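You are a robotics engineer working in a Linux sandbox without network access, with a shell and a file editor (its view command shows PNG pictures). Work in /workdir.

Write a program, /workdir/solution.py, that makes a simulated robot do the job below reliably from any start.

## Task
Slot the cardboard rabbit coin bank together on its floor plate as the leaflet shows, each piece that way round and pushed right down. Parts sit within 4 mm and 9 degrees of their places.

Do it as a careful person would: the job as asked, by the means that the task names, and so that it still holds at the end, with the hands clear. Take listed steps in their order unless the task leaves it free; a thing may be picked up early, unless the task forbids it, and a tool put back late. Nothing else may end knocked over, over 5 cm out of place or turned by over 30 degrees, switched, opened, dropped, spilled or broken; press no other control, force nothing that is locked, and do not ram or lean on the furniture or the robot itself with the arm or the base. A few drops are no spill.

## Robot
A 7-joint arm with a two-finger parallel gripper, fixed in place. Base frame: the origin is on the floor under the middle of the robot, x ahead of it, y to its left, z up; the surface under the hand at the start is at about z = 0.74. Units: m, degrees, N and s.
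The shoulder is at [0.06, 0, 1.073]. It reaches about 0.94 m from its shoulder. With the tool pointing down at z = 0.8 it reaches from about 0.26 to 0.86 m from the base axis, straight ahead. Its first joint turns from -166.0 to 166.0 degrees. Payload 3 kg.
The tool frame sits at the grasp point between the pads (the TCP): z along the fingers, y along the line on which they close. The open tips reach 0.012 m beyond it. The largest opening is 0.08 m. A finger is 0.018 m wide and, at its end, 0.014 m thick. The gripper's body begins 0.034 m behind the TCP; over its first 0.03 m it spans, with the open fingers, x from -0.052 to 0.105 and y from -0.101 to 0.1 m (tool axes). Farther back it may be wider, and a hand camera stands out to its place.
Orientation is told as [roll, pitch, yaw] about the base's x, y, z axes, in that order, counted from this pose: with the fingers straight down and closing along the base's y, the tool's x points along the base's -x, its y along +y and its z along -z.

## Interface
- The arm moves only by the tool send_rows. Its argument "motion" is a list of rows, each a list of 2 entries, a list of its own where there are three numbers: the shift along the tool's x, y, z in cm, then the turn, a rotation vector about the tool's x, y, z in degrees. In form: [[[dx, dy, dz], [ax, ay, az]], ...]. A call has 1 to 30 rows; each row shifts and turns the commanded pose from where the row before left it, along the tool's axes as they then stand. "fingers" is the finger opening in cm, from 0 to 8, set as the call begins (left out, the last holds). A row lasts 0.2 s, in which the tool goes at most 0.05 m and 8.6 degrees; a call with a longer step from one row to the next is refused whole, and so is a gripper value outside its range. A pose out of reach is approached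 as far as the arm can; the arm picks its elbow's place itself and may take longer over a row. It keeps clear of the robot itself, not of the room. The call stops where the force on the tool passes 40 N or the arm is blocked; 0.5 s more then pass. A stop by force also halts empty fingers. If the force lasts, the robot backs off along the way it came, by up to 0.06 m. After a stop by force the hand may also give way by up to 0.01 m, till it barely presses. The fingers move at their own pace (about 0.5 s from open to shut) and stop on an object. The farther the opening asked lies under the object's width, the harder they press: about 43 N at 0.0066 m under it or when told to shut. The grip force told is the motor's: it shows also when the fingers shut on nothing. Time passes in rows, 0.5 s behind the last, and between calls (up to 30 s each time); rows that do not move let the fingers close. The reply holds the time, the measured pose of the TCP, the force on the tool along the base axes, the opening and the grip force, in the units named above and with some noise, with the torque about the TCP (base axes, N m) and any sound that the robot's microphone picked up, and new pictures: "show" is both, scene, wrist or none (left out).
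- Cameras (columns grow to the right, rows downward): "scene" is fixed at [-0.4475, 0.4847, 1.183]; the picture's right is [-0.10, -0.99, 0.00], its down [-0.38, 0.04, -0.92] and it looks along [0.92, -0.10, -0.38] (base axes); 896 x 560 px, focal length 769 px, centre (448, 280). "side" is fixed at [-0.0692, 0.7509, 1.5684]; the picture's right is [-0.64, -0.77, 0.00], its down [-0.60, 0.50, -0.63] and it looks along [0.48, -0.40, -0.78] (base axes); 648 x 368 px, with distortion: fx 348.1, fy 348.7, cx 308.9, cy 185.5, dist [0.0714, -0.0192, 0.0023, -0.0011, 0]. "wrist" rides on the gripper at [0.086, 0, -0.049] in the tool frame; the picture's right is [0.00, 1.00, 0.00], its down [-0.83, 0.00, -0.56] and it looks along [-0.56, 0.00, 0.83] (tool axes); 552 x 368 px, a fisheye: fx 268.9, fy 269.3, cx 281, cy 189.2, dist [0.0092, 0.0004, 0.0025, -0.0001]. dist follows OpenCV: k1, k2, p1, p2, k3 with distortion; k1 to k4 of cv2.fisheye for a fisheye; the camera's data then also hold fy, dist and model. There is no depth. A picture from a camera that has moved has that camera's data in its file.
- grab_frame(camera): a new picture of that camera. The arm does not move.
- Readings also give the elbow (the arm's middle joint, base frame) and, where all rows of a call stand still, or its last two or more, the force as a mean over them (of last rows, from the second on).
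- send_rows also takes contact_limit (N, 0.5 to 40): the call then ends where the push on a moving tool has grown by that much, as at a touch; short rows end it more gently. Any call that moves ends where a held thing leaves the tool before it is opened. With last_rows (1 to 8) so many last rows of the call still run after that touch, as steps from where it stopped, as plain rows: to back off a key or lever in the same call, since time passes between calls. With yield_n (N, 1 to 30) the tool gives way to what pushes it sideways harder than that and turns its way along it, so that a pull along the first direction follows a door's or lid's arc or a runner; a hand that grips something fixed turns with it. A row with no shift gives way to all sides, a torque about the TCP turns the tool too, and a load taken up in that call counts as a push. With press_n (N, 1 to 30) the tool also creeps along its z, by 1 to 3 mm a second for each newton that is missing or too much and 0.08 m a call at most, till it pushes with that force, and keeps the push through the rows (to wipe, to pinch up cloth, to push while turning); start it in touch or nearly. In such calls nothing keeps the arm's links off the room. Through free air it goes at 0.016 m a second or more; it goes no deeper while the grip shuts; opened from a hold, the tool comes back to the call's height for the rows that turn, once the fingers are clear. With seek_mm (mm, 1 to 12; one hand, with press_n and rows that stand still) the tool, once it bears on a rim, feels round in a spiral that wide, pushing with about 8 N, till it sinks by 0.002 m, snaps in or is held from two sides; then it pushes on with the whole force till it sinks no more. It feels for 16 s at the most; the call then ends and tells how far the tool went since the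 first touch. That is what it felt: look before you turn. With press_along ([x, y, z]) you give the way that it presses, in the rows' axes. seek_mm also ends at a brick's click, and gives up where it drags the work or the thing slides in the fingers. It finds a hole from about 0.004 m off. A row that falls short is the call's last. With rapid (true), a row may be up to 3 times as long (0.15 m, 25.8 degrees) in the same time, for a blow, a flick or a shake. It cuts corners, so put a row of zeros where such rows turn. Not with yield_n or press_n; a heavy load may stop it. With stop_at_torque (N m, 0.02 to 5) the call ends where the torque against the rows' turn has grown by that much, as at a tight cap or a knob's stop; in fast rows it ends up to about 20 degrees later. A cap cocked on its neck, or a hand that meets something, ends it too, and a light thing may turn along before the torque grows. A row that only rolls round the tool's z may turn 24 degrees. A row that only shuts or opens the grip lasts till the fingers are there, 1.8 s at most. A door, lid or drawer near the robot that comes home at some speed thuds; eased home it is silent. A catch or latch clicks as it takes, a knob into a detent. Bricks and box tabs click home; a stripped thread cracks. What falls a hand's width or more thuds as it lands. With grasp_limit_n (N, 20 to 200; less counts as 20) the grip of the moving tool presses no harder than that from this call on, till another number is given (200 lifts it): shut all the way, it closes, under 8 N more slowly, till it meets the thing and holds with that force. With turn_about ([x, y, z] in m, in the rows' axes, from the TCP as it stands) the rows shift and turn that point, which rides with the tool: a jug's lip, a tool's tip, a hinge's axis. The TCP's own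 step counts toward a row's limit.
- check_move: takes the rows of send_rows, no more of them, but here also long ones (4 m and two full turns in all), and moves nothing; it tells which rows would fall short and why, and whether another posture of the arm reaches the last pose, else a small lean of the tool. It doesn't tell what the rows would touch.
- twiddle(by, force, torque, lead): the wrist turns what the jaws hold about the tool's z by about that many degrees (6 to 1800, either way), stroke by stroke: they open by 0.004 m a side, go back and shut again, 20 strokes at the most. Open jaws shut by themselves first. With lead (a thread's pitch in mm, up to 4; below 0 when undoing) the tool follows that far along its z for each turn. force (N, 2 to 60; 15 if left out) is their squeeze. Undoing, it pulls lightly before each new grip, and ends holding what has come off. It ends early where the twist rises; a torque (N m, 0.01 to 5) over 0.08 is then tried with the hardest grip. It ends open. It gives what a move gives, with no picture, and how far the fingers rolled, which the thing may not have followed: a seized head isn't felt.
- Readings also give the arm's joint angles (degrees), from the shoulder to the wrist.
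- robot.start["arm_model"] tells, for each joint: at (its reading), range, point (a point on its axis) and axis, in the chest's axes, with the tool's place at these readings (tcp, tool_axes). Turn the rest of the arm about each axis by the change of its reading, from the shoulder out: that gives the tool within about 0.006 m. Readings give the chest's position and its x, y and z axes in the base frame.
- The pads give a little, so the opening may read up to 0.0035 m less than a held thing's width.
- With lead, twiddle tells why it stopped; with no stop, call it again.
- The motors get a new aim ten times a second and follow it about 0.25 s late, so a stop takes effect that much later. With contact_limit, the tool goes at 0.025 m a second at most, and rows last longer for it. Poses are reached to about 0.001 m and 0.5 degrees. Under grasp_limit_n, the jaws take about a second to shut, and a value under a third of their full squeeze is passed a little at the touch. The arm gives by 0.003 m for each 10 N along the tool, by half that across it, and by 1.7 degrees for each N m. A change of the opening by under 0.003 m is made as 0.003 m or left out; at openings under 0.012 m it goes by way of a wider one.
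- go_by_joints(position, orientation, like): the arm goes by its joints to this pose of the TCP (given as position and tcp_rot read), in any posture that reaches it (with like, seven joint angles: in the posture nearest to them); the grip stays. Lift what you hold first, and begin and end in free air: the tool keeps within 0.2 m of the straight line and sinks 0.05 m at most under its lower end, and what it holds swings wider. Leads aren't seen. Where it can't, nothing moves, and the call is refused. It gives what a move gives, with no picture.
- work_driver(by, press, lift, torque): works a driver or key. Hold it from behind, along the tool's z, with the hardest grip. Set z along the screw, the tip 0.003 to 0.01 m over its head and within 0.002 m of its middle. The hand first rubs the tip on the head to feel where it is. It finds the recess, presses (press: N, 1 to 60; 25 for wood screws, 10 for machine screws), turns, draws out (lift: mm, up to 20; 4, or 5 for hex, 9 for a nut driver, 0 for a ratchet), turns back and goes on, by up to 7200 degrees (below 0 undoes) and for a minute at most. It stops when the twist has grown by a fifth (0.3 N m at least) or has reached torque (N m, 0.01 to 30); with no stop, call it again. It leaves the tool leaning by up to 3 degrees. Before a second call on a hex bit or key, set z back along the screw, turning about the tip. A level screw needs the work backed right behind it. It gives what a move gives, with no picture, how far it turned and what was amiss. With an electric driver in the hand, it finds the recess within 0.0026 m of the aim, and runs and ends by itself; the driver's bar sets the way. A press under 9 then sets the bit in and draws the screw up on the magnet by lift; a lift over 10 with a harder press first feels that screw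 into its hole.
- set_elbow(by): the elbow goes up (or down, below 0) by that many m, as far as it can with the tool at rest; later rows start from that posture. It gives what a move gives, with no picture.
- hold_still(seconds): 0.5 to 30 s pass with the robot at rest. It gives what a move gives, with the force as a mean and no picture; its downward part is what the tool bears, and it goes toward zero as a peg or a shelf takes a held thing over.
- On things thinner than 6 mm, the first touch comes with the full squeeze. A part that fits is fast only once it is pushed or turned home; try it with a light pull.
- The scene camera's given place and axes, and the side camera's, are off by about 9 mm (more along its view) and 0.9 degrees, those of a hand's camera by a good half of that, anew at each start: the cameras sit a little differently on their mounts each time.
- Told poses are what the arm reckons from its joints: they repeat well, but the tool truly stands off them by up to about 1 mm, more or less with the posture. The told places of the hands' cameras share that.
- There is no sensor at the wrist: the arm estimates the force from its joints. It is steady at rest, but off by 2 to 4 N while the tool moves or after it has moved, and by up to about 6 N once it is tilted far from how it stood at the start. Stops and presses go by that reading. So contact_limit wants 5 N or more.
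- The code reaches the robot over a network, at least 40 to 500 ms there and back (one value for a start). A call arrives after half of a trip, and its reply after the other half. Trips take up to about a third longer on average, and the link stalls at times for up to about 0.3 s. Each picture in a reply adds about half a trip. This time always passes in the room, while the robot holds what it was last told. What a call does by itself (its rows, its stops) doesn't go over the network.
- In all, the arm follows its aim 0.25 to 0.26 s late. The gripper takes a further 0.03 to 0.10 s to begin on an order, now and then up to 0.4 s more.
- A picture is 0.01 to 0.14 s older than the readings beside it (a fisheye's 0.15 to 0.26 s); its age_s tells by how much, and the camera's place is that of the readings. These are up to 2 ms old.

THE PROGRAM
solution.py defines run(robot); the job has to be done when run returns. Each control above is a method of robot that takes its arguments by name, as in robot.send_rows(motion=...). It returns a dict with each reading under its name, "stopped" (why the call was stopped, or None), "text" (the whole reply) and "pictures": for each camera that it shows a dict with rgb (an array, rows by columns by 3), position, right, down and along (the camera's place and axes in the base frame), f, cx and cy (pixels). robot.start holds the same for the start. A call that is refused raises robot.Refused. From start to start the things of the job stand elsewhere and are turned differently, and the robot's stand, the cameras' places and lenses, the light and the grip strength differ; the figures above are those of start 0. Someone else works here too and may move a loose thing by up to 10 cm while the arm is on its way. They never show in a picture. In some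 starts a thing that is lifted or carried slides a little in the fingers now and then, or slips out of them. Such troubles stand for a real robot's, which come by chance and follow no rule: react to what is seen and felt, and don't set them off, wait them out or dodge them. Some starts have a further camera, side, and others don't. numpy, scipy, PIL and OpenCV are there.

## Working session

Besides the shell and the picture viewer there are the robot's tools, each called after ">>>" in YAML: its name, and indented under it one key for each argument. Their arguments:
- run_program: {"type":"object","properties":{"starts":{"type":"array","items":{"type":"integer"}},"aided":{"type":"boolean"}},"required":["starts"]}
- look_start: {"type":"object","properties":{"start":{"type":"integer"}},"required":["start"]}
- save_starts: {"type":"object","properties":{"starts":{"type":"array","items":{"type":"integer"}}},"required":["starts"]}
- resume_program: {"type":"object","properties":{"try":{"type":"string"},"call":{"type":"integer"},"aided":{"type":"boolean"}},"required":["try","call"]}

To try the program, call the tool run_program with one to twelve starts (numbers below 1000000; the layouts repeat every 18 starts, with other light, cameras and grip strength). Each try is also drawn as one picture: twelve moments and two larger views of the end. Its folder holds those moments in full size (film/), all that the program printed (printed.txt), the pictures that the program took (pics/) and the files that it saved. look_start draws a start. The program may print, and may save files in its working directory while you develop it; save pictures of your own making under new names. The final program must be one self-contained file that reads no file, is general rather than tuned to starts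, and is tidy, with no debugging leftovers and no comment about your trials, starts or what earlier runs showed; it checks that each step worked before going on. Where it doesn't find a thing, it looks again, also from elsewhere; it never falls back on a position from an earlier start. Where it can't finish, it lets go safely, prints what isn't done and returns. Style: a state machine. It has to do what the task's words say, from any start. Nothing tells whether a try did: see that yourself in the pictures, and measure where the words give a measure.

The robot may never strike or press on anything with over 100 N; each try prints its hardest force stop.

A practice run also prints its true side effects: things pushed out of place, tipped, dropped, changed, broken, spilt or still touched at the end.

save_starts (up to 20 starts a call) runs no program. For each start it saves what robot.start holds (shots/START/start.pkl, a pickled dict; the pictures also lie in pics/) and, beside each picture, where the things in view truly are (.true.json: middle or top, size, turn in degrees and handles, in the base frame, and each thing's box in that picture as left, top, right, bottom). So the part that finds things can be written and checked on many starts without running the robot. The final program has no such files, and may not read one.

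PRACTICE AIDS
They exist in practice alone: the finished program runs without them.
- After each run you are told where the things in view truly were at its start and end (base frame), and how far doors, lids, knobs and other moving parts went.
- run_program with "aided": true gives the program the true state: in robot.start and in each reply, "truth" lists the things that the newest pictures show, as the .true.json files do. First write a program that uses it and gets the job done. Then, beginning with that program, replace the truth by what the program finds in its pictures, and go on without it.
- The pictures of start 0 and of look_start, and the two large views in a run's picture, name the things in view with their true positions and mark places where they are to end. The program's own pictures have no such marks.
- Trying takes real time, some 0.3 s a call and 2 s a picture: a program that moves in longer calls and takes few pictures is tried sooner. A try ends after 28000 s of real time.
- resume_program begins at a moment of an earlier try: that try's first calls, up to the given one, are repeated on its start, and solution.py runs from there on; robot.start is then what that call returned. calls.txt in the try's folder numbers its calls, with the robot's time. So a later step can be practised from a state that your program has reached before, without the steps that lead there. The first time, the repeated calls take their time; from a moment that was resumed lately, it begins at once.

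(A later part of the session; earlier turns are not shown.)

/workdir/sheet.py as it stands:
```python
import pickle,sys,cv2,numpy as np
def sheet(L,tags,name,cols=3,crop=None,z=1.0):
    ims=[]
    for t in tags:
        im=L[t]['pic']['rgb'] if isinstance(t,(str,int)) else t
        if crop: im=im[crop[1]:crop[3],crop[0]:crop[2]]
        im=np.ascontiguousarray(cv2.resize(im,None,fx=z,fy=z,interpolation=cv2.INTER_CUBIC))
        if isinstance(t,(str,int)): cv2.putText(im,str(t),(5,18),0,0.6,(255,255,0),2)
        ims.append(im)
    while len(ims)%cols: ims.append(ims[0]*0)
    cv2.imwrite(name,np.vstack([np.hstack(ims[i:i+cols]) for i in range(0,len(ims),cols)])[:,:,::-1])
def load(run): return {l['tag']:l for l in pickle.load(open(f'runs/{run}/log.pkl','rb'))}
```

>>> run_program:
  starts: [1,2,4,5,6,15]
  aided: true

```text
start 1: the program ran to its end; ended at 26 s after 11 calls; force stops 0; side effects: none; picture: runs/006_start1/film.png
truly, at the start (base frame, m): rabbit flank middle [0.412, 0.667, 0.789], turned -45.0 degrees; rabbit flank middle [0.309, 0.77, 0.789], turned -45.0 degrees; rabbit chest middle [0.67, 0.409, 0.804], turned -45.0 degrees; rabbit rump middle [0.769, 0.31, 0.797], turned -45.0 degrees; hind foot middle [0.256, 0.484, 0.763], turned -45.0 degrees; hind foot middle [0.185, 0.554, 0.763], turned -45.0 degrees; rabbit tail middle [0.313, 0.54, 0.771], turned -45.0 degrees; front paw middle [0.482, 0.257, 0.768], turned -45.0 degrees; front paw middle [0.546, 0.194, 0.768], turned -45.0 degrees; rabbit carrot middle [0.221, 0.632, 0.763], turned -45.0 degrees; rabbit muzzle middle [0.358, 0.608, 0.788], turned -45.0 degrees; rabbit face middle [0.27, 0.696, 0.783], turned -45.0 degrees; whisker piece middle [0.631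, 0.222, 0.765], turned -45.0 degrees; rabbit ear middle [0.613, 0.353, 0.793], turned -45.0 degrees; rabbit ear middle [0.673, 0.293, 0.793], turned -45.0 degrees; slotted rabbit back middle [0.542, 0.31, 0.759], turned -45.0 degrees
truly, at the end (base frame, m): rabbit flank middle [0.412, 0.667, 0.789], turned -45.0 degrees; rabbit flank middle [0.309, 0.77, 0.789], turned -45.0 degrees; rabbit chest middle [0.67, 0.409, 0.804], turned -45.0 degrees; rabbit rump middle [0.769, 0.31, 0.797], turned -45.0 degrees; hind foot middle [0.256, 0.484, 0.763], turned -45.0 degrees; hind foot middle [0.185, 0.554, 0.763], turned -45.0 degrees; rabbit tail middle [0.313, 0.54, 0.771], turned -45.0 degrees; front paw middle [0.482, 0.257, 0.768], turned -45.0 degrees; front paw middle [0.546, 0.194, 0.768], turned -45.0 degrees; rabbit carrot middle [0.221, 0.632, 0.763], turned -45.0 degrees; rabbit muzzle middle [0.358, 0.608, 0.788], turned -45.0 degrees; rabbit face middle [0.27, 0.696, 0.783], turned -45.0 degrees; whisker piece middle [0.631, 0.222, 0.765], turned -45.0 degrees; rabbit ear middle [0.613, 0.353, 0.793], turned -45.0 degrees; rabbit ear middle [0.673, 0.293, 0.793], turned -45.0 degrees; slotted rabbit back middle [0.542, 0.31, 0.759], turned -45.0 degrees
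1798310971.5157957
True (633, 647, 0.08) 338.31372 [53.5, 22.6, 13.9, 105.1, -10.6, 57.5, -31.7] (array([ 66.25,  21.94,  -0.2 , 105.21,  -4.37,  57.02, -35.63]), np.float64(63.20508145179684)) 4.9
True (777, 818, 0.12) 507.26904 [64.1, 15.0, 9.5, 120.6, -7.9, 40.5, 34.5] (array([ 73.52,  14.75,  -0.17, 120.65,  -4.11,  40.27,  31.93]), np.float64(53.347926845616854)) 9.0
True (1250, 1272, 0.15) 1096.1191 [46.6, 43.0, 1.9, 70.8, 0.3, 95.8, 4.2] (array([47.85, 42.99,  0.1 , 70.84,  1.21, 95.81,  3.68]), np.float64(28.836347757777503)) 14.0
True (815, 878, 0.12) 507.2876 [27.9, 9.0, -4.4, 128.5, 3.6, 37.6, -23.6] (array([ 23.4 ,   9.02,   0.05, 128.4 ,   2.35,  37.64, -22.7 ]), np.float64(45.59894263078172)) 19.4
True (624, 639, 0.09) 320.36035 [40.0, 17.7, -9.9, 111.7, 7.4, 54.4, 41.6] (array([ 30.56,  17.48,   0.12, 111.63,   3.6 ,  54.26,  44.11]), np.float64(62.37489747017746)) 23.5
E [ 0.02  0.97 -8.82  0.55  0.33 -0.32] B [482.24 483.52 747.37  -0.02  -0.   -45.03]
[0.26 0.13 0.05 0.45 0.09 0.11]
joints [48.12 43.03  0.13 71.09  1.52 95.81  3.04] [46.6, 43.0, 2.4, 71.3, 0.3, 95.6, 3.6] 2.6999999999999993 (np.float64(0.5287687751760185), np.float64(0.2342927430563839))
1798311003.3455303

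start 2: the program ran to its end; ended at 26 s after 11 calls; force stops 0; side effects: none; picture: runs/006_start2/film.png
truly, at the start (base frame, m): rabbit flank middle [0.412, 0.597, 0.789], turned -45.0 degrees; rabbit flank middle [0.309, 0.699, 0.789], turned -45.0 degrees; rabbit chest middle [0.67, 0.339, 0.804], turned -45.0 degrees; rabbit rump middle [0.769, 0.24, 0.797], turned -45.0 degrees; hind foot middle [0.256, 0.413, 0.763], turned -45.0 degrees; hind foot middle [0.185, 0.484, 0.763], turned -45.0 degrees; rabbit tail middle [0.313, 0.469, 0.771], turned -45.0 degrees; front paw middle [0.482, 0.187, 0.768], turned -45.0 degrees; front paw middle [0.546, 0.123, 0.768], turned -45.0 degrees; rabbit carrot middle [0.221, 0.561, 0.763], turned -45.0 degrees; rabbit muzzle middle [0.358, 0.537, 0.788], turned -45.0 degrees; rabbit face middle [0.27, 0.625, 0.783], turned -45.0 degrees; whisker piece middle [0.631, 0.151, 0.765], turned -45.0 degrees; rabbit ear middle [0.613, 0.282, 0.793], turned -45.0 degrees; rabbit ear middle [0.673, 0.222, 0.793], turned -45.0 degrees; slotted rabbit back middle [0.542, 0.24, 0.759], turned -45.0 degrees
truly, at the end (base frame, m): rabbit flank middle [0.412, 0.597, 0.789], turned -45.0 degrees; rabbit flank middle [0.309, 0.699, 0.789], turned -45.0 degrees; rabbit chest middle [0.67, 0.339, 0.804], turned -45.0 degrees; rabbit rump middle [0.769, 0.24, 0.797], turned -45.0 degrees; hind foot middle [0.256, 0.413, 0.763], turned -45.0 degrees; hind foot middle [0.185, 0.484, 0.763], turned -45.0 degrees; rabbit tail middle [0.313, 0.469, 0.771], turned -45.0 degrees; front paw middle [0.482, 0.187, 0.768], turned -45.0 degrees; front paw middle [0.546, 0.123, 0.768], turned -45.0 degrees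; rabbit carrot middle [0.221, 0.561, 0.763], turned -45.0 degrees; rabbit muzzle middle [0.358, 0.537, 0.788], turned -45.0 degrees; rabbit face middle [0.27, 0.625, 0.783], turned -45.0 degrees; whisker piece middle [0.631, 0.151, 0.765], turned -45.0 degrees; rabbit ear middle [0.613, 0.282, 0.793], turned -45.0 degrees; rabbit ear middle [0.673, 0.222, 0.793], turned -45.0 degrees; slotted rabbit back middle [0.542, 0.24, 0.759], turned -45.0 degrees
1798310970.4621823
True (652, 663, 0.08) 365.30127 [60.2, 12.4, 2.8, 119.6, -4.7, 52.7, -39.0] (array([ 63.02,  12.42,  -0.07, 119.5 ,  -3.84,  52.68, -39.73]), np.float64(54.504678957367716)) 5.2
True (787, 831, 0.12) 511.93506 [67.4, 4.9, 3.7, 134.5, -3.6, 36.5, 28.8] (array([ 71.1 ,   4.91,  -0.03, 134.51,  -2.99,  36.63,  28.25]), np.float64(39.49092798590388)) 9.6
True (1294, 1307, 0.16) 1395.4937 [51.2, 33.6, -9.0, 87.6, 3.4, 89.9, -3.5] (array([44.03, 33.33, -0.04, 87.67, -0.65, 89.77, -0.76]), np.float64(45.674398186642094)) 13.6
True (824, 886, 0.13) 566.9746 [33.8, 6.9, -17.2, 132.0, 6.2, 37.9, -32.9] (array([ 16.48,   6.56,   0.04, 131.94,   2.94,  37.9 , -30.7 ]), np.float64(42.06013653011934)) 18.8
True (663, 665, 0.08) 366.7705 [45.1, 14.5, -21.2, 117.7, 9.9, 53.6, 32.9] (array([ 24.7 ,  13.52,   0.08, 117.89,   3.48,  53.08,  37.29]), np.float64(56.10510869989581)) 23.2
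E [-1.75 -2.46 -9.22 -0.31  0.43  0.47] B [483.02 412.04 746.45   0.03   0.03 -45.13]
[0.62 0.08 0.29 0.3  0.25 0.25]
joints [44.25 32.08 -0.01 89.67 -0.23 88.22 -0.63] [43.4, 32.2, 1.2, 89.6, -0.9, 88.4, -0.4] 2.400000000000002 (np.float64(1.0006582542484286), np.float64(0.352287288752851))
1798311000.9283888

start 4: the program ran to its end; ended at 68 s after 33 calls; force stops 5, the hardest at 69 N; side effects: none; picture: runs/006_start4/film.png
truly, at the start (base frame, m): rabbit flank middle [0.447, 0.703, 0.789], turned -45.0 degrees; rabbit flank middle [0.344, 0.805, 0.789], turned -45.0 degrees; rabbit chest middle [0.705, 0.445, 0.804], turned -45.0 degrees; rabbit rump middle [0.804, 0.346, 0.797], turned -45.0 degrees; hind foot middle [0.291, 0.519, 0.763], turned -45.0 degrees; hind foot middle [0.221, 0.59, 0.763], turned -45.0 degrees; rabbit tail middle [0.348, 0.575, 0.771], turned -45.0 degrees; front paw middle [0.518, 0.293, 0.768], turned -45.0 degrees; front paw middle [0.581, 0.229, 0.768], turned -45.0 degrees; rabbit carrot middle [0.256, 0.667, 0.763], turned -45.0 degrees; rabbit muzzle middle [0.394, 0.643, 0.788], turned -45.0 degrees; rabbit face middle [0.305, 0.731, 0.783], turned -45.0 degrees; whisker piece middle [0.666, 0.257, 0.765], turned -45.0 degrees; rabbit ear middle [0.648, 0.388, 0.793], turned -45.0 degrees; rabbit ear middle [0.708, 0.328, 0.793], turned -45.0 degrees; slotted rabbit back middle [0.578, 0.346, 0.759], turned -45.0 degrees
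truly, at the end (base frame, m): rabbit flank middle [0.42, 0.676, 0.789], turned -45.0 degrees; rabbit flank middle [0.317, 0.778, 0.789], turned -45.0 degrees; rabbit chest middle [0.679, 0.419, 0.804], turned -45.0 degrees; rabbit rump middle [0.778, 0.32, 0.797], turned -45.0 degrees; hind foot middle [0.265, 0.492, 0.763], turned -45.0 degrees; hind foot middle [0.194, 0.562, 0.763], turned -45.0 degrees; rabbit tail middle [0.322, 0.548, 0.771], turned -45.0 degrees; front paw middle [0.492, 0.266, 0.768], turned -45.0 degrees; front paw middle [0.556, 0.203, 0.768], turned -45.0 degrees; rabbit carrot middle [0.229, 0.64, 0.763], turned -45.0 degrees; rabbit muzzle middle [0.367, 0.616, 0.788], turned -45.0 degrees; rabbit face middle [0.278, 0.704, 0.783], turned -45.0 degrees; whisker piece middle [0.641, 0.231, 0.765], turned -45.0 degrees; rabbit ear middle [0.622, 0.362, 0.793], turned -45.0 degrees; rabbit ear middle [0.683, 0.302, 0.793], turned -45.0 degrees; slotted rabbit back middle [0.553, 0.321, 0.759], turned -44.0 degrees
0.5, 5.1, 39.1, -2.1, 110.7, 4.3] (array([ 47.84,  58.8 ,   0.19,  42.11,   1.57, 109.12,   3.05]), np.float64(0.11027833338248882)) 12.8
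True (822, 878, 0.12) 467.14404 [24.1, 15.0, 1.3, 118.8, 2.1, 41.7, -21.1] (array([ 25.25,  15.06,   0.11, 118.7 ,   2.67,  41.76, -21.48]), np.float64(55.29604826475742)) 16.7
True (648, 648, 0.07) 319.33105 [34.8, 24.4, -3.4, 100.4, 6.0, 58.8, 43.5] (array([ 31.66,  24.34,   0.22, 100.38,   4.26,  58.73,  44.64]), np.float64(58.37798910802155)) 20.8
E [ 2.3  -1.2   0.01 -0.12 -0.02 -0.03] B [517.6  519.21 746.74  -0.03  -0.01 -44.96]
[0.33 0.26 0.09 0.25 0.2  0.17]
joints [ 47.9   59.33   0.17  41.21   1.4  109.21   3.1 ] [47.5, 61.3, 1.4, 37.7, 0.3, 111.0, 3.4] 3.1999999999999993 (np.float64(0.49509989370906166), np.float64(0.16535003611006957))
room (array([48.24, 72.8 , -0.19, 52.31, -1.04, 39.94,  3.88]), np.float64(10.306028968592543))
  STOP stopped in row 20: the force on the tool changed by as much as was asked; the commanded pose now lies on the row's line, as far along as the tool got
touch z 7.417002857337479 [-1.9, -0.1, 3.2]
[ -0.13 121.68   9.31] [-3.39  0.85  0.  ]
[ -0.2  110.15  12.11] [-2.82  7.92  2.5 ]
[ 0.   96.64 12.9 ] [-1.05  7.99  2.9 ]
[-0.15 82.93 12.7 ] [-1.83  8.77  5.2 ]
True [  0.07 -37.41  -0.05   0.09   0.01   0.2 ] 46.0
room (array([ 50.71,  23.45,  -0.03, 147.6 ,  -0.1 ,   8.97,   5.54]), np.float64(26.397236687471093))
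touch z -1.139489862986693 [0.3, -0.8, 0.8]
[  -0.12 -216.74   -0.95] [  0.72 -13.93   4.02]
  STOP stopped in row 5: the force on the tool passed its limit at 45 N (the readings are from after the stop); the commanded pose is now the measured one
[  -0.68 -216.6    -1.25] [-3.12 -3.24  3.2 ]
  STOP stopped in row 7: the force on the tool passed its limit at 47 N (the readings are from after the stop); the commanded pose is now the measured one
[  -0.82 -216.6    -1.25] [-2.84 -4.09  3.61]
  STOP stopped in row 6: the force on the tool passed its limit at 47 N (the readings are from after the stop); the commanded pose is now the measured one
[  -1.25 -216.6    -1.45] [-2.78 -4.86  2.71]
  STOP stopped in row 2: the force on the tool passed its limit at 69 N (the readings are from after the stop); the commanded pose is now the measured one
  STOP stopped in row 2: the force on the tool passed its limit at 44 N (the readings are from after the stop); the commanded pose is now the measured one
False [   5.42 -193.39    0.     -0.      0.     89.75] 67.4
1798311094.663339

start 5: the program ran to its end; ended at 68 s after 33 calls; force stops 5, the hardest at 46 N; side effects: none; picture: runs/006_start5/film.png
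truly, at the start (base frame, m): rabbit flank middle [0.412, 0.738, 0.789], turned -45.0 degrees; rabbit flank middle [0.309, 0.841, 0.789], turned -45.0 degrees; rabbit chest middle [0.67, 0.48, 0.804], turned -45.0 degrees; rabbit rump middle [0.769, 0.381, 0.797], turned -45.0 degrees; hind foot middle [0.256, 0.554, 0.763], turned -45.0 degrees; hind foot middle [0.185, 0.625, 0.763], turned -45.0 degrees; rabbit tail middle [0.313, 0.611, 0.771], turned -45.0 degrees; front paw middle [0.482, 0.328, 0.768], turned -45.0 degrees; front paw middle [0.546, 0.264, 0.768], turned -45.0 degrees; rabbit carrot middle [0.221, 0.703, 0.763], turned -45.0 degrees; rabbit muzzle middle [0.358, 0.678, 0.788], turned -45.0 degrees; rabbit face middle [0.27, 0.767, 0.783], turned -45.0 degrees; whisker piece middle [0.631, 0.293, 0.765], turned -45.0 degrees; rabbit ear middle [0.613, 0.424, 0.793], turned -45.0 degrees; rabbit ear middle [0.673, 0.364, 0.793], turned -45.0 degrees; slotted rabbit back middle [0.542, 0.381, 0.759], turned -45.0 degrees
truly, at the end (base frame, m): rabbit flank middle [0.385, 0.711, 0.789], turned -45.0 degrees; rabbit flank middle [0.283, 0.814, 0.789], turned -45.0 degrees; rabbit chest middle [0.643, 0.453, 0.804], turned -45.0 degrees; rabbit rump middle [0.742, 0.354, 0.797], turned -45.0 degrees; hind foot middle [0.229, 0.528, 0.763], turned -45.0 degrees; hind foot middle [0.159, 0.598, 0.763], turned -45.0 degrees; rabbit tail middle [0.286, 0.584, 0.771], turned -45.0 degrees; front paw middle [0.455, 0.301, 0.768], turned -45.0 degrees; front paw middle [0.519, 0.237, 0.768], turned -45.0 degrees; rabbit carrot middle [0.194, 0.676, 0.763], turned -45.0 degrees; rabbit muzzle middle [0.332, 0.651, 0.788], turned -46.0 degrees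; rabbit face middle [0.244, 0.74, 0.783], turned -45.0 degrees; whisker piece middle [0.604, 0.265, 0.765], turned -45.0 degrees; rabbit ear middle [0.586, 0.396, 0.793], turned -45.0 degrees; rabbit ear middle [0.646, 0.336, 0.793], turned -45.0 degrees; slotted rabbit back middle [0.517, 0.355, 0.759], turned -45.0 degrees
266, 1271, 0.16) 1118.3052 [49.0, 62.9, 8.2, 35.4, -2.5, 112.4, 9.3] (array([ 51.85,  60.2 ,   0.44,  39.83,   3.5 , 110.14,   7.37]), -90) 12.9
True (835, 889, 0.12) 530.3418 [26.4, 12.1, 4.3, 123.0, 0.4, 40.8, -14.9] (array([ 30.55,  12.17,   0.05, 122.87,   1.78,  40.87, -15.87]), np.float64(51.128113745882175)) 16.6
True (646, 646, 0.07) 350.97803 [36.3, 22.6, 0.5, 103.1, 4.7, 58.3, 49.2] (array([ 36.52,  22.57,   0.22, 103.13,   4.81,  58.32,  49.16]), np.float64(61.133440364808365)) 20.6
E [-0.7   3.09  4.46 -0.6   0.23  0.19] B [482.54 554.16 747.16  -0.01  -0.04 -44.98]
[0.13 0.12 0.13 0.48 0.14 0.25]
joints [ 51.56  57.65   0.38  43.61   3.23 108.31   7.09] [50.1, 58.8, 3.7, 41.6, 0.8, 109.3, 7.9] 3.299999999999997 (np.float64(0.545401014596887), np.float64(0.15552603437101056))
room (array([51.86, 74.37, -0.39, 49.23, -2.12, 41.47,  8.22]), np.float64(7.227774409957874))
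  STOP stopped in row 21: the force on the tool changed by as much as was asked; the commanded pose now lies on the row's line, as far along as the tool got
touch z 6.719426883755318 [0.7, 1.2, 0.4]
[ -0.5  121.41   8.02] [-0.78  5.44 -1.  ]
[ -0.08 109.96  11.62] [-1.06  9.97  2.2 ]
[ 0.13 95.88 12.23] [-0.63  8.98  4.8 ]
[ 0.12 82.02 12.33] [-1.55 10.89  3.3 ]
True [  0.13 -38.16  -0.33   0.11   0.04  -0.09] 46.2
room (array([ 57.31,  24.  ,  -0.02, 146.35,  -0.04,   9.6 ,  12.44]), np.float64(27.654531711012254))
touch z 0.25261672550584535 [1.1, -0.5, 1.0]
[  -1.08 -215.55    1.23] [-1.55 -7.21  2.72]
  STOP stopped in row 5: the force on the tool passed its limit at 45 N (the readings are from after the stop); the commanded pose is now the measured one
[  -1.5  -215.41    0.83] [-0.56 -3.25  2.21]
  STOP stopped in row 7: the force on the tool passed its limit at 44 N (the readings are from after the stop); the commanded pose is now the measured one
[  -2.21 -215.41    0.53] [-1.91 -1.49  0.6 ]
  STOP stopped in row 6: the force on the tool passed its limit at 46 N (the readings are from after the stop); the commanded pose is now the measured one
[  -2.7  -215.34    0.33] [-0.56 -3.39  2.01]
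  STOP stopped in row 2: the force on the tool passed its limit at 40 N (the readings are from after the stop); the commanded pose is now the measured one
  STOP stopped in row 2: the force on the tool passed its limit at 40 N (the readings are from after the stop); the commanded pose is now the measured one
False [  -0.56 -260.03    1.06    0.01   -0.04   -0.01] 67.5
1798311068.9941285

start 6: the program ran to its end; ended at 21 s after 11 calls; force stops 0; side effects: none; picture: runs/006_start6/film.png
truly, at the start (base frame, m): rabbit flank middle [0.447, 0.632, 0.789], turned -45.0 degrees; rabbit flank middle [0.344, 0.735, 0.789], turned -45.0 degrees; rabbit chest middle [0.705, 0.374, 0.804], turned -45.0 degrees; rabbit rump middle [0.804, 0.275, 0.797], turned -45.0 degrees; hind foot middle [0.291, 0.448, 0.763], turned -45.0 degrees; hind foot middle [0.221, 0.519, 0.763], turned -45.0 degrees; rabbit tail middle [0.348, 0.505, 0.771], turned -45.0 degrees; front paw middle [0.518, 0.222, 0.768], turned -45.0 degrees; front paw middle [0.581, 0.158, 0.768], turned -45.0 degrees; rabbit carrot middle [0.256, 0.597, 0.763], turned -45.0 degrees; rabbit muzzle middle [0.394, 0.572, 0.788], turned -45.0 degrees; rabbit face middle [0.305, 0.66, 0.783], turned -45.0 degrees; whisker piece middle [0.666, 0.187, 0.765], turned -45.0 degrees; rabbit ear middle [0.648, 0.318, 0.793], turned -45.0 degrees; rabbit ear middle [0.708, 0.257, 0.793], turned -45.0 degrees; slotted rabbit back middle [0.578, 0.275, 0.759], turned -45.0 degrees
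truly, at the end (base frame, m): rabbit flank middle [0.447, 0.632, 0.789], turned -45.0 degrees; rabbit flank middle [0.344, 0.735, 0.789], turned -45.0 degrees; rabbit chest middle [0.705, 0.374, 0.804], turned -45.0 degrees; rabbit rump middle [0.804, 0.275, 0.797], turned -45.0 degrees; hind foot middle [0.291, 0.448, 0.763], turned -45.0 degrees; hind foot middle [0.221, 0.519, 0.763], turned -45.0 degrees; rabbit tail middle [0.348, 0.505, 0.771], turned -45.0 degrees; front paw middle [0.518, 0.222, 0.768], turned -45.0 degrees; front paw middle [0.581, 0.158, 0.768], turned -45.0 degrees; rabbit carrot middle [0.256, 0.597, 0.763], turned -45.0 degrees; rabbit muzzle middle [0.394, 0.572, 0.788], turned -45.0 degrees; rabbit face middle [0.305, 0.66, 0.783], turned -45.0 degrees; whisker piece middle [0.666, 0.187, 0.765], turned -45.0 degrees; rabbit ear middle [0.648, 0.318, 0.793], turned -45.0 degrees; rabbit ear middle [0.708, 0.257, 0.793], turned -45.0 degrees; slotted rabbit back middle [0.578, 0.275, 0.759], turned -45.0 degrees
1798311000.177472
True (658, 661, 0.07) 335.38672 [50.4, 20.2, 11.7, 108.8, -9.3, 55.6, -37.5] (array([ 61.44,  19.85,  -0.18, 108.84,  -4.42,  55.17, -40.71]), np.float64(65.15574058271656)) 4.6
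True (790, 836, 0.14) 520.97314 [60.0, 12.0, 8.7, 125.3, -5.9, 38.7, 28.3] (array([ 68.76,  11.85,  -0.09, 125.3 ,  -3.02,  38.61,  26.23]), np.float64(48.7014012808428)) 8.3
True (1299, 1299, 0.13) 1296.29 [43.9, 44.6, -0.2, 68.5, -0.3, 97.0, -0.9] (array([43.85, 44.45, -0.03, 68.73, -0.37, 96.84, -0.92]), np.float64(26.726308944784464)) 11.7
True (819, 873, 0.16) 510.74805 [23.8, 13.1, -5.3, 123.4, 5.5, 39.1, -30.1] (array([ 18.48,  13.11,   0.13, 123.34,   3.58,  39.17, -28.81]), np.float64(50.662974483490984)) 14.9
True (651, 654, 0.08) 341.39282 [37.0, 21.3, -11.7, 107.2, 8.8, 56.0, 36.0] (array([ 26.13,  20.79,   0.16, 107.39,   3.69,  55.53,  39.37]), np.float64(65.39263025021256)) 18.9
E [ -1.65  -0.57 -18.4    0.12   0.18  -0.28] B [517.2  448.33 747.31  -0.03   0.02 -44.97]
[0.5  0.37 0.13 0.44 0.24 0.09]
joints [44.59 42.94 -0.02 71.89 -0.21 95.14 -0.45] [42.9, 43.0, 2.5, 71.8, -1.7, 95.1, 0.1] 2.5 (np.float64(0.3843649749622684), np.float64(0.2686523680429081))
1798311025.4023578

start 15: the program ran to its end; ended at 68 s after 33 calls; force stops 5, the hardest at 50 N; side effects: none; picture: runs/006_start15/film.png
truly, at the start (base frame, m): rabbit flank middle [0.482, 0.667, 0.789], turned -45.0 degrees; rabbit flank middle [0.38, 0.77, 0.789], turned -45.0 degrees; rabbit chest middle [0.74, 0.409, 0.804], turned -45.0 degrees; rabbit rump middle [0.839, 0.31, 0.797], turned -45.0 degrees; hind foot middle [0.327, 0.484, 0.763], turned -45.0 degrees; hind foot middle [0.256, 0.554, 0.763], turned -45.0 degrees; rabbit tail middle [0.383, 0.54, 0.771], turned -45.0 degrees; front paw middle [0.553, 0.257, 0.768], turned -45.0 degrees; front paw middle [0.617, 0.194, 0.768], turned -45.0 degrees; rabbit carrot middle [0.291, 0.632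, 0.763], turned -45.0 degrees; rabbit muzzle middle [0.429, 0.608, 0.788], turned -45.0 degrees; rabbit face middle [0.341, 0.696, 0.783], turned -45.0 degrees; whisker piece middle [0.701, 0.222, 0.765], turned -45.0 degrees; rabbit ear middle [0.684, 0.353, 0.793], turned -45.0 degrees; rabbit ear middle [0.744, 0.293, 0.793], turned -45.0 degrees; slotted rabbit back middle [0.613, 0.31, 0.759], turned -45.0 degrees
truly, at the end (base frame, m): rabbit flank middle [0.455, 0.641, 0.789], turned -45.0 degrees; rabbit flank middle [0.353, 0.743, 0.789], turned -45.0 degrees; rabbit chest middle [0.713, 0.382, 0.804], turned -45.0 degrees; rabbit rump middle [0.812, 0.283, 0.797], turned -45.0 degrees; hind foot middle [0.3, 0.457, 0.763], turned -45.0 degrees; hind foot middle [0.229, 0.528, 0.763], turned -45.0 degrees; rabbit tail middle [0.356, 0.513, 0.771], turned -45.0 degrees; front paw middle [0.526, 0.23, 0.768], turned -45.0 degrees; front paw middle [0.589, 0.167, 0.768], turned -45.0 degrees; rabbit carrot middle [0.264, 0.605, 0.763], turned -45.0 degrees; rabbit muzzle middle [0.402, 0.581, 0.788], turned -46.0 degrees; rabbit face middle [0.314, 0.669, 0.783], turned -45.0 degrees; whisker piece middle [0.674, 0.195, 0.765], turned -45.0 degrees; rabbit ear middle [0.656, 0.326, 0.793], turned -45.0 degrees; rabbit ear middle [0.716, 0.266, 0.793], turned -45.0 degrees; slotted rabbit back middle [0.587, 0.285, 0.759], turned -45.0 degrees
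525103052966)) 9.0
True (1303, 1304, 0.14) 1300.8511 [44.3, 60.0, 1.5, 38.3, -1.1, 111.9, 0.7] (array([ 44.88,  58.11,   0.02,  41.68,   0.11, 110.02,   0.39]), -90) 12.8
True (844, 892, 0.11) 496.9375 [24.0, 16.1, -2.4, 115.1, 3.5, 44.5, -25.1] (array([ 21.53,  16.13,   0.11, 115.06,   2.64,  44.41, -24.58]), np.float64(58.937159365203826)) 16.6
True (646, 646, 0.07) 339.7932 [37.1, 25.9, -10.1, 96.2, 8.4, 62.4, 38.9] (array([28.26, 25.63,  0.18, 96.27,  3.4 , 62.09, 42.02]), np.float64(54.26670796971611)) 20.6
E [-6.46 -1.09 13.5   0.16  0.38 -0.23] B [553.11 483.24 747.99  -0.05  -0.02 -45.  ]
[0.15 0.14 0.36 0.47 0.12 0.14]
joints [ 44.87  58.6   -0.01  40.34  -0.08 110.79  -0.12] [43.8, 60.5, 2.6, 36.8, -2.1, 112.6, 0.8] 3.099999999999998 (np.float64(0.20838888069052391), np.float64(0.35272934974673137))
room (array([44.49, 72.16,  0.03, 53.4 ,  0.13, 39.42, -0.59]), np.float64(11.39634178092318))
  STOP stopped in row 21: the force on the tool changed by as much as was asked; the commanded pose now lies on the row's line, as far along as the tool got
touch z 6.3945018916407435 [-7.1, -6.5, 12.9]
[  0.09 121.51   7.79] [-0.99  7.21 -1.69]
[ -0.19 109.91  11.28] [-2.12  7.78  2.21]
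[ 0.31 96.26 11.77] [-0.99  7.07  3.91]
[ 0.31 82.4  11.36] [-1.34  6.71  3.91]
True [  0.13 -38.24  -0.05   0.04   0.02  -0.04] 45.5
room (array([ 44.09,  22.96,  -0.01, 148.23,  -0.01,   8.84,  -0.86]), np.float64(25.769425875776477))
touch z -2.555712911347541 [0.5, 0.4, -0.1]
[   0.92 -215.23   -3.26] [ 1.35 -5.16  1.4 ]
  STOP stopped in row 5: the force on the tool passed its limit at 44 N (the readings are from after the stop); the commanded pose is now the measured one
[   0.28 -215.16   -3.66] [-0.85 -3.11  2.4 ]
  STOP stopped in row 7: the force on the tool passed its limit at 47 N (the readings are from after the stop); the commanded pose is now the measured one
[  -0.36 -215.23   -4.26] [-2.19 -3.61  1.3 ]
  STOP stopped in row 6: the force on the tool passed its limit at 50 N (the readings are from after the stop); the commanded pose is now the measured one
[  -0.28 -215.16   -4.26] [-0.56 -5.09  0.9 ]
  STOP stopped in row 2: the force on the tool passed its limit at 45 N (the readings are from after the stop); the commanded pose is now the measured one
  STOP stopped in row 2: the force on the tool passed its limit at 40 N (the readings are from after the stop); the commanded pose is now the measured one
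False [ 0.  0.  0.  0.  0. -0.] 67.4
1798311067.545994
```

```bash
ls /workdir/runs
```

```text
002_start0
003_start0
004_start3
005_start0
006_start1
006_start15
006_start2
006_start4
006_start5
006_start6
```

```bash
cd /workdir && python -c "
from sheet import *
ims=[]
for r in (1,2,4,6):
    L=load('006_start%d'%r); ims+=[L['cal%d'%i]['pic']['rgb'] for i in (0,1,3)]
sheet(None,ims,'v/a.png',cols=3)
"
python - <<'EOF'
import pickle,numpy as np,glob
np.set_printoptions(precision=2,suppress=True,linewidth=200)
LAY={0:(.164,.503),3:(.164,.503),1:(.164,.603),8:(.164,.603),2:(.214,.553),12:(.214,.553),10:(.164,.553),13:(.164,.553),4:(.164,.653),5:(.114,.653),11:(.114,.653),6:(.214,.603),7:(.214,.603),9:(.214,.603),14:(.214,.603),16:(.114,.603),15:(.214,.653),17:(.214,.653)}
R=np.array([[1,-1,0],[1,1,0],[0,0,2**.5]])/2**.5
for s in range(18):
    st=pickle.load(open(f'/workdir/shots/{s}/start.pkl','rb')); o=np.array([LAY[s][0]-.165,LAY[s][1]+.08,.747])
    print(s,[(k,(R@np.array(p['position'])-o)*1000,R@np.array(p['along']),p['f'],p['rgb'].shape[:2]) for k,p in st['pictures'].items() if k!='wrist'])
EOF
```

```text
0 [('scene', array([-658.16, -556.7 ,  436.  ]), array([ 0.72,  0.58, -0.38]), 769.3, (560, 896)), ('side', array([-578.9 , -100.97,  821.4 ]), array([ 0.62,  0.05, -0.78]), 348.1, (368, 648))]
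1 [('scene', array([-890.8 , -797.69,  588.2 ]), array([ 0.71,  0.59, -0.37]), 769.3, (560, 896)), ('side', array([-1273.49, -1327.6 ,  1317.  ]), array([ 0.58,  0.6 , -0.56]), 507.2, (368, 648))]
2 [('scene', array([-842.37, -240.84,  321.3 ]), array([ 0.95,  0.2 , -0.24]), 769.3, (560, 896)), ('side', array([ 504.31, -565.9 ,  661.5 ]), array([-0.56,  0.56, -0.6 ]), 478.1, (368, 648))]
3 [('scene', array([ 614.56, -609.8 ,  456.6 ]), array([-0.63,  0.68, -0.37]), 769.3, (560, 896)), ('side', array([544.62,  -0.06, 835.9 ]), array([-0.55, -0.14, -0.82]), 346.5, (368, 648))]
4 [('scene', array([-604.92, -580.9 ,  519.6 ]), array([ 0.67,  0.59, -0.45]), 742.3, (560, 896)), ('side', array([-941.01, -780.94, 1278.  ]), array([ 0.58,  0.44, -0.68]), 507.2, (368, 648))]
5 [('scene', array([-676.19, -527.51,  472.  ]), array([ 0.74,  0.54, -0.4 ]), 765.9, (560, 896)), ('side', array([-959.31, -857.59, 1215.9 ]), array([ 0.59,  0.48, -0.64]), 507.2, (368, 648))]
6 [('scene', array([-782.55, -413.45,  355.9 ]), array([ 0.86,  0.43, -0.27]), 769.3, (560, 896)), ('side', array([ 543.7 , -487.56,  701.9 ]), array([-0.58,  0.48, -0.65]), 446.7, (368, 648))]
7 [('scene', array([-578.62, -668.72,  443.7 ]), array([ 0.64,  0.68, -0.36]), 748.1, (560, 896)), ('side', array([-486.84, -595.18, 1173.6 ]), array([ 0.39,  0.45, -0.81]), 507.2, (368, 648))]
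8 [('scene', array([-738.28, -442.09,  464.3 ]), array([ 0.81,  0.43, -0.4 ]), 748.6, (560, 896)), ('side', array([ 458.92, -257.46,  885.3 ]), array([-0.48,  0.21, -0.85]), 391.7, (368, 648))]
9 [('scene', array([-744.51, -459.7 ,  412.9 ]), array([ 0.81,  0.47, -0.34]), 769.3, (560, 896)), ('side', array([-1301.14,  -656.13,   949.1 ]), array([ 0.79,  0.36, -0.49]), 507.2, (368, 648))]
10 [('scene', array([-660.29, -612.35,  322.1 ]), array([ 0.73,  0.65, -0.22]), 764.3, (560, 896)), ('side', array([-761.19, -668.14,  920.2 ]), array([ 0.62,  0.48, -0.62]), 507.2, (368, 648))]
11 [('scene', array([-1186.15,  -140.73,   439.5 ]), array([ 0.96,  0.06, -0.26]), 769.3, (560, 896)), ('side', array([-869.94, -379.73,  967.4 ]), array([ 0.69,  0.28, -0.67]), 507.2, (368, 648))]
12 [('scene', array([-798.82, -254.7 ,  440.6 ]), array([ 0.88,  0.22, -0.43]), 769.3, (560, 896)), ('side', array([ 459.13, -474.75,  770.  ]), array([-0.5 ,  0.46, -0.73]), 421.1, (368, 648))]
13 [('scene', array([-1028.83,  -567.95,   573.3 ]), array([ 0.83,  0.42, -0.36]), 769.3, (560, 896)), ('side', array([-1177.11,  -387.14,  1233.6 ]), array([ 0.72,  0.19, -0.67]), 507.2, (368, 648))]
14 [('scene', array([-672.88, -587.19,  417.  ]), array([ 0.73,  0.6 , -0.33]), 769.3, (560, 896)), ('side', array([ 479.56, -473.06,  783.6 ]), array([-0.5 ,  0.47, -0.73]), 440.9, (368, 648))]
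15 [('scene', array([ 535.28, -696.3 ,  391.6 ]), array([-0.61,  0.73, -0.3 ]), 743.6, (560, 896)), ('side', array([-674.22, -674.45,  983.5 ]), array([ 0.55,  0.5 , -0.67]), 507.2, (368, 648))]
16 [('scene', array([ 613.43, -556.99,  521.2 ]), array([-0.68,  0.57, -0.46]), 769.3, (560, 896)), ('side', array([-593.67,  470.5 , 1084.1 ]), array([ 0.45, -0.44, -0.78]), 507.2, (368, 648))]
17 [('scene', array([-718.77, -522.71,  512.5 ]), array([ 0.78,  0.46, -0.43]), 748.0, (560, 896)), ('side', array([ -985.07, -1085.7 ,  1064.5 ]), array([ 0.59,  0.6 , -0.54]), 507.2, (368, 648))]
```

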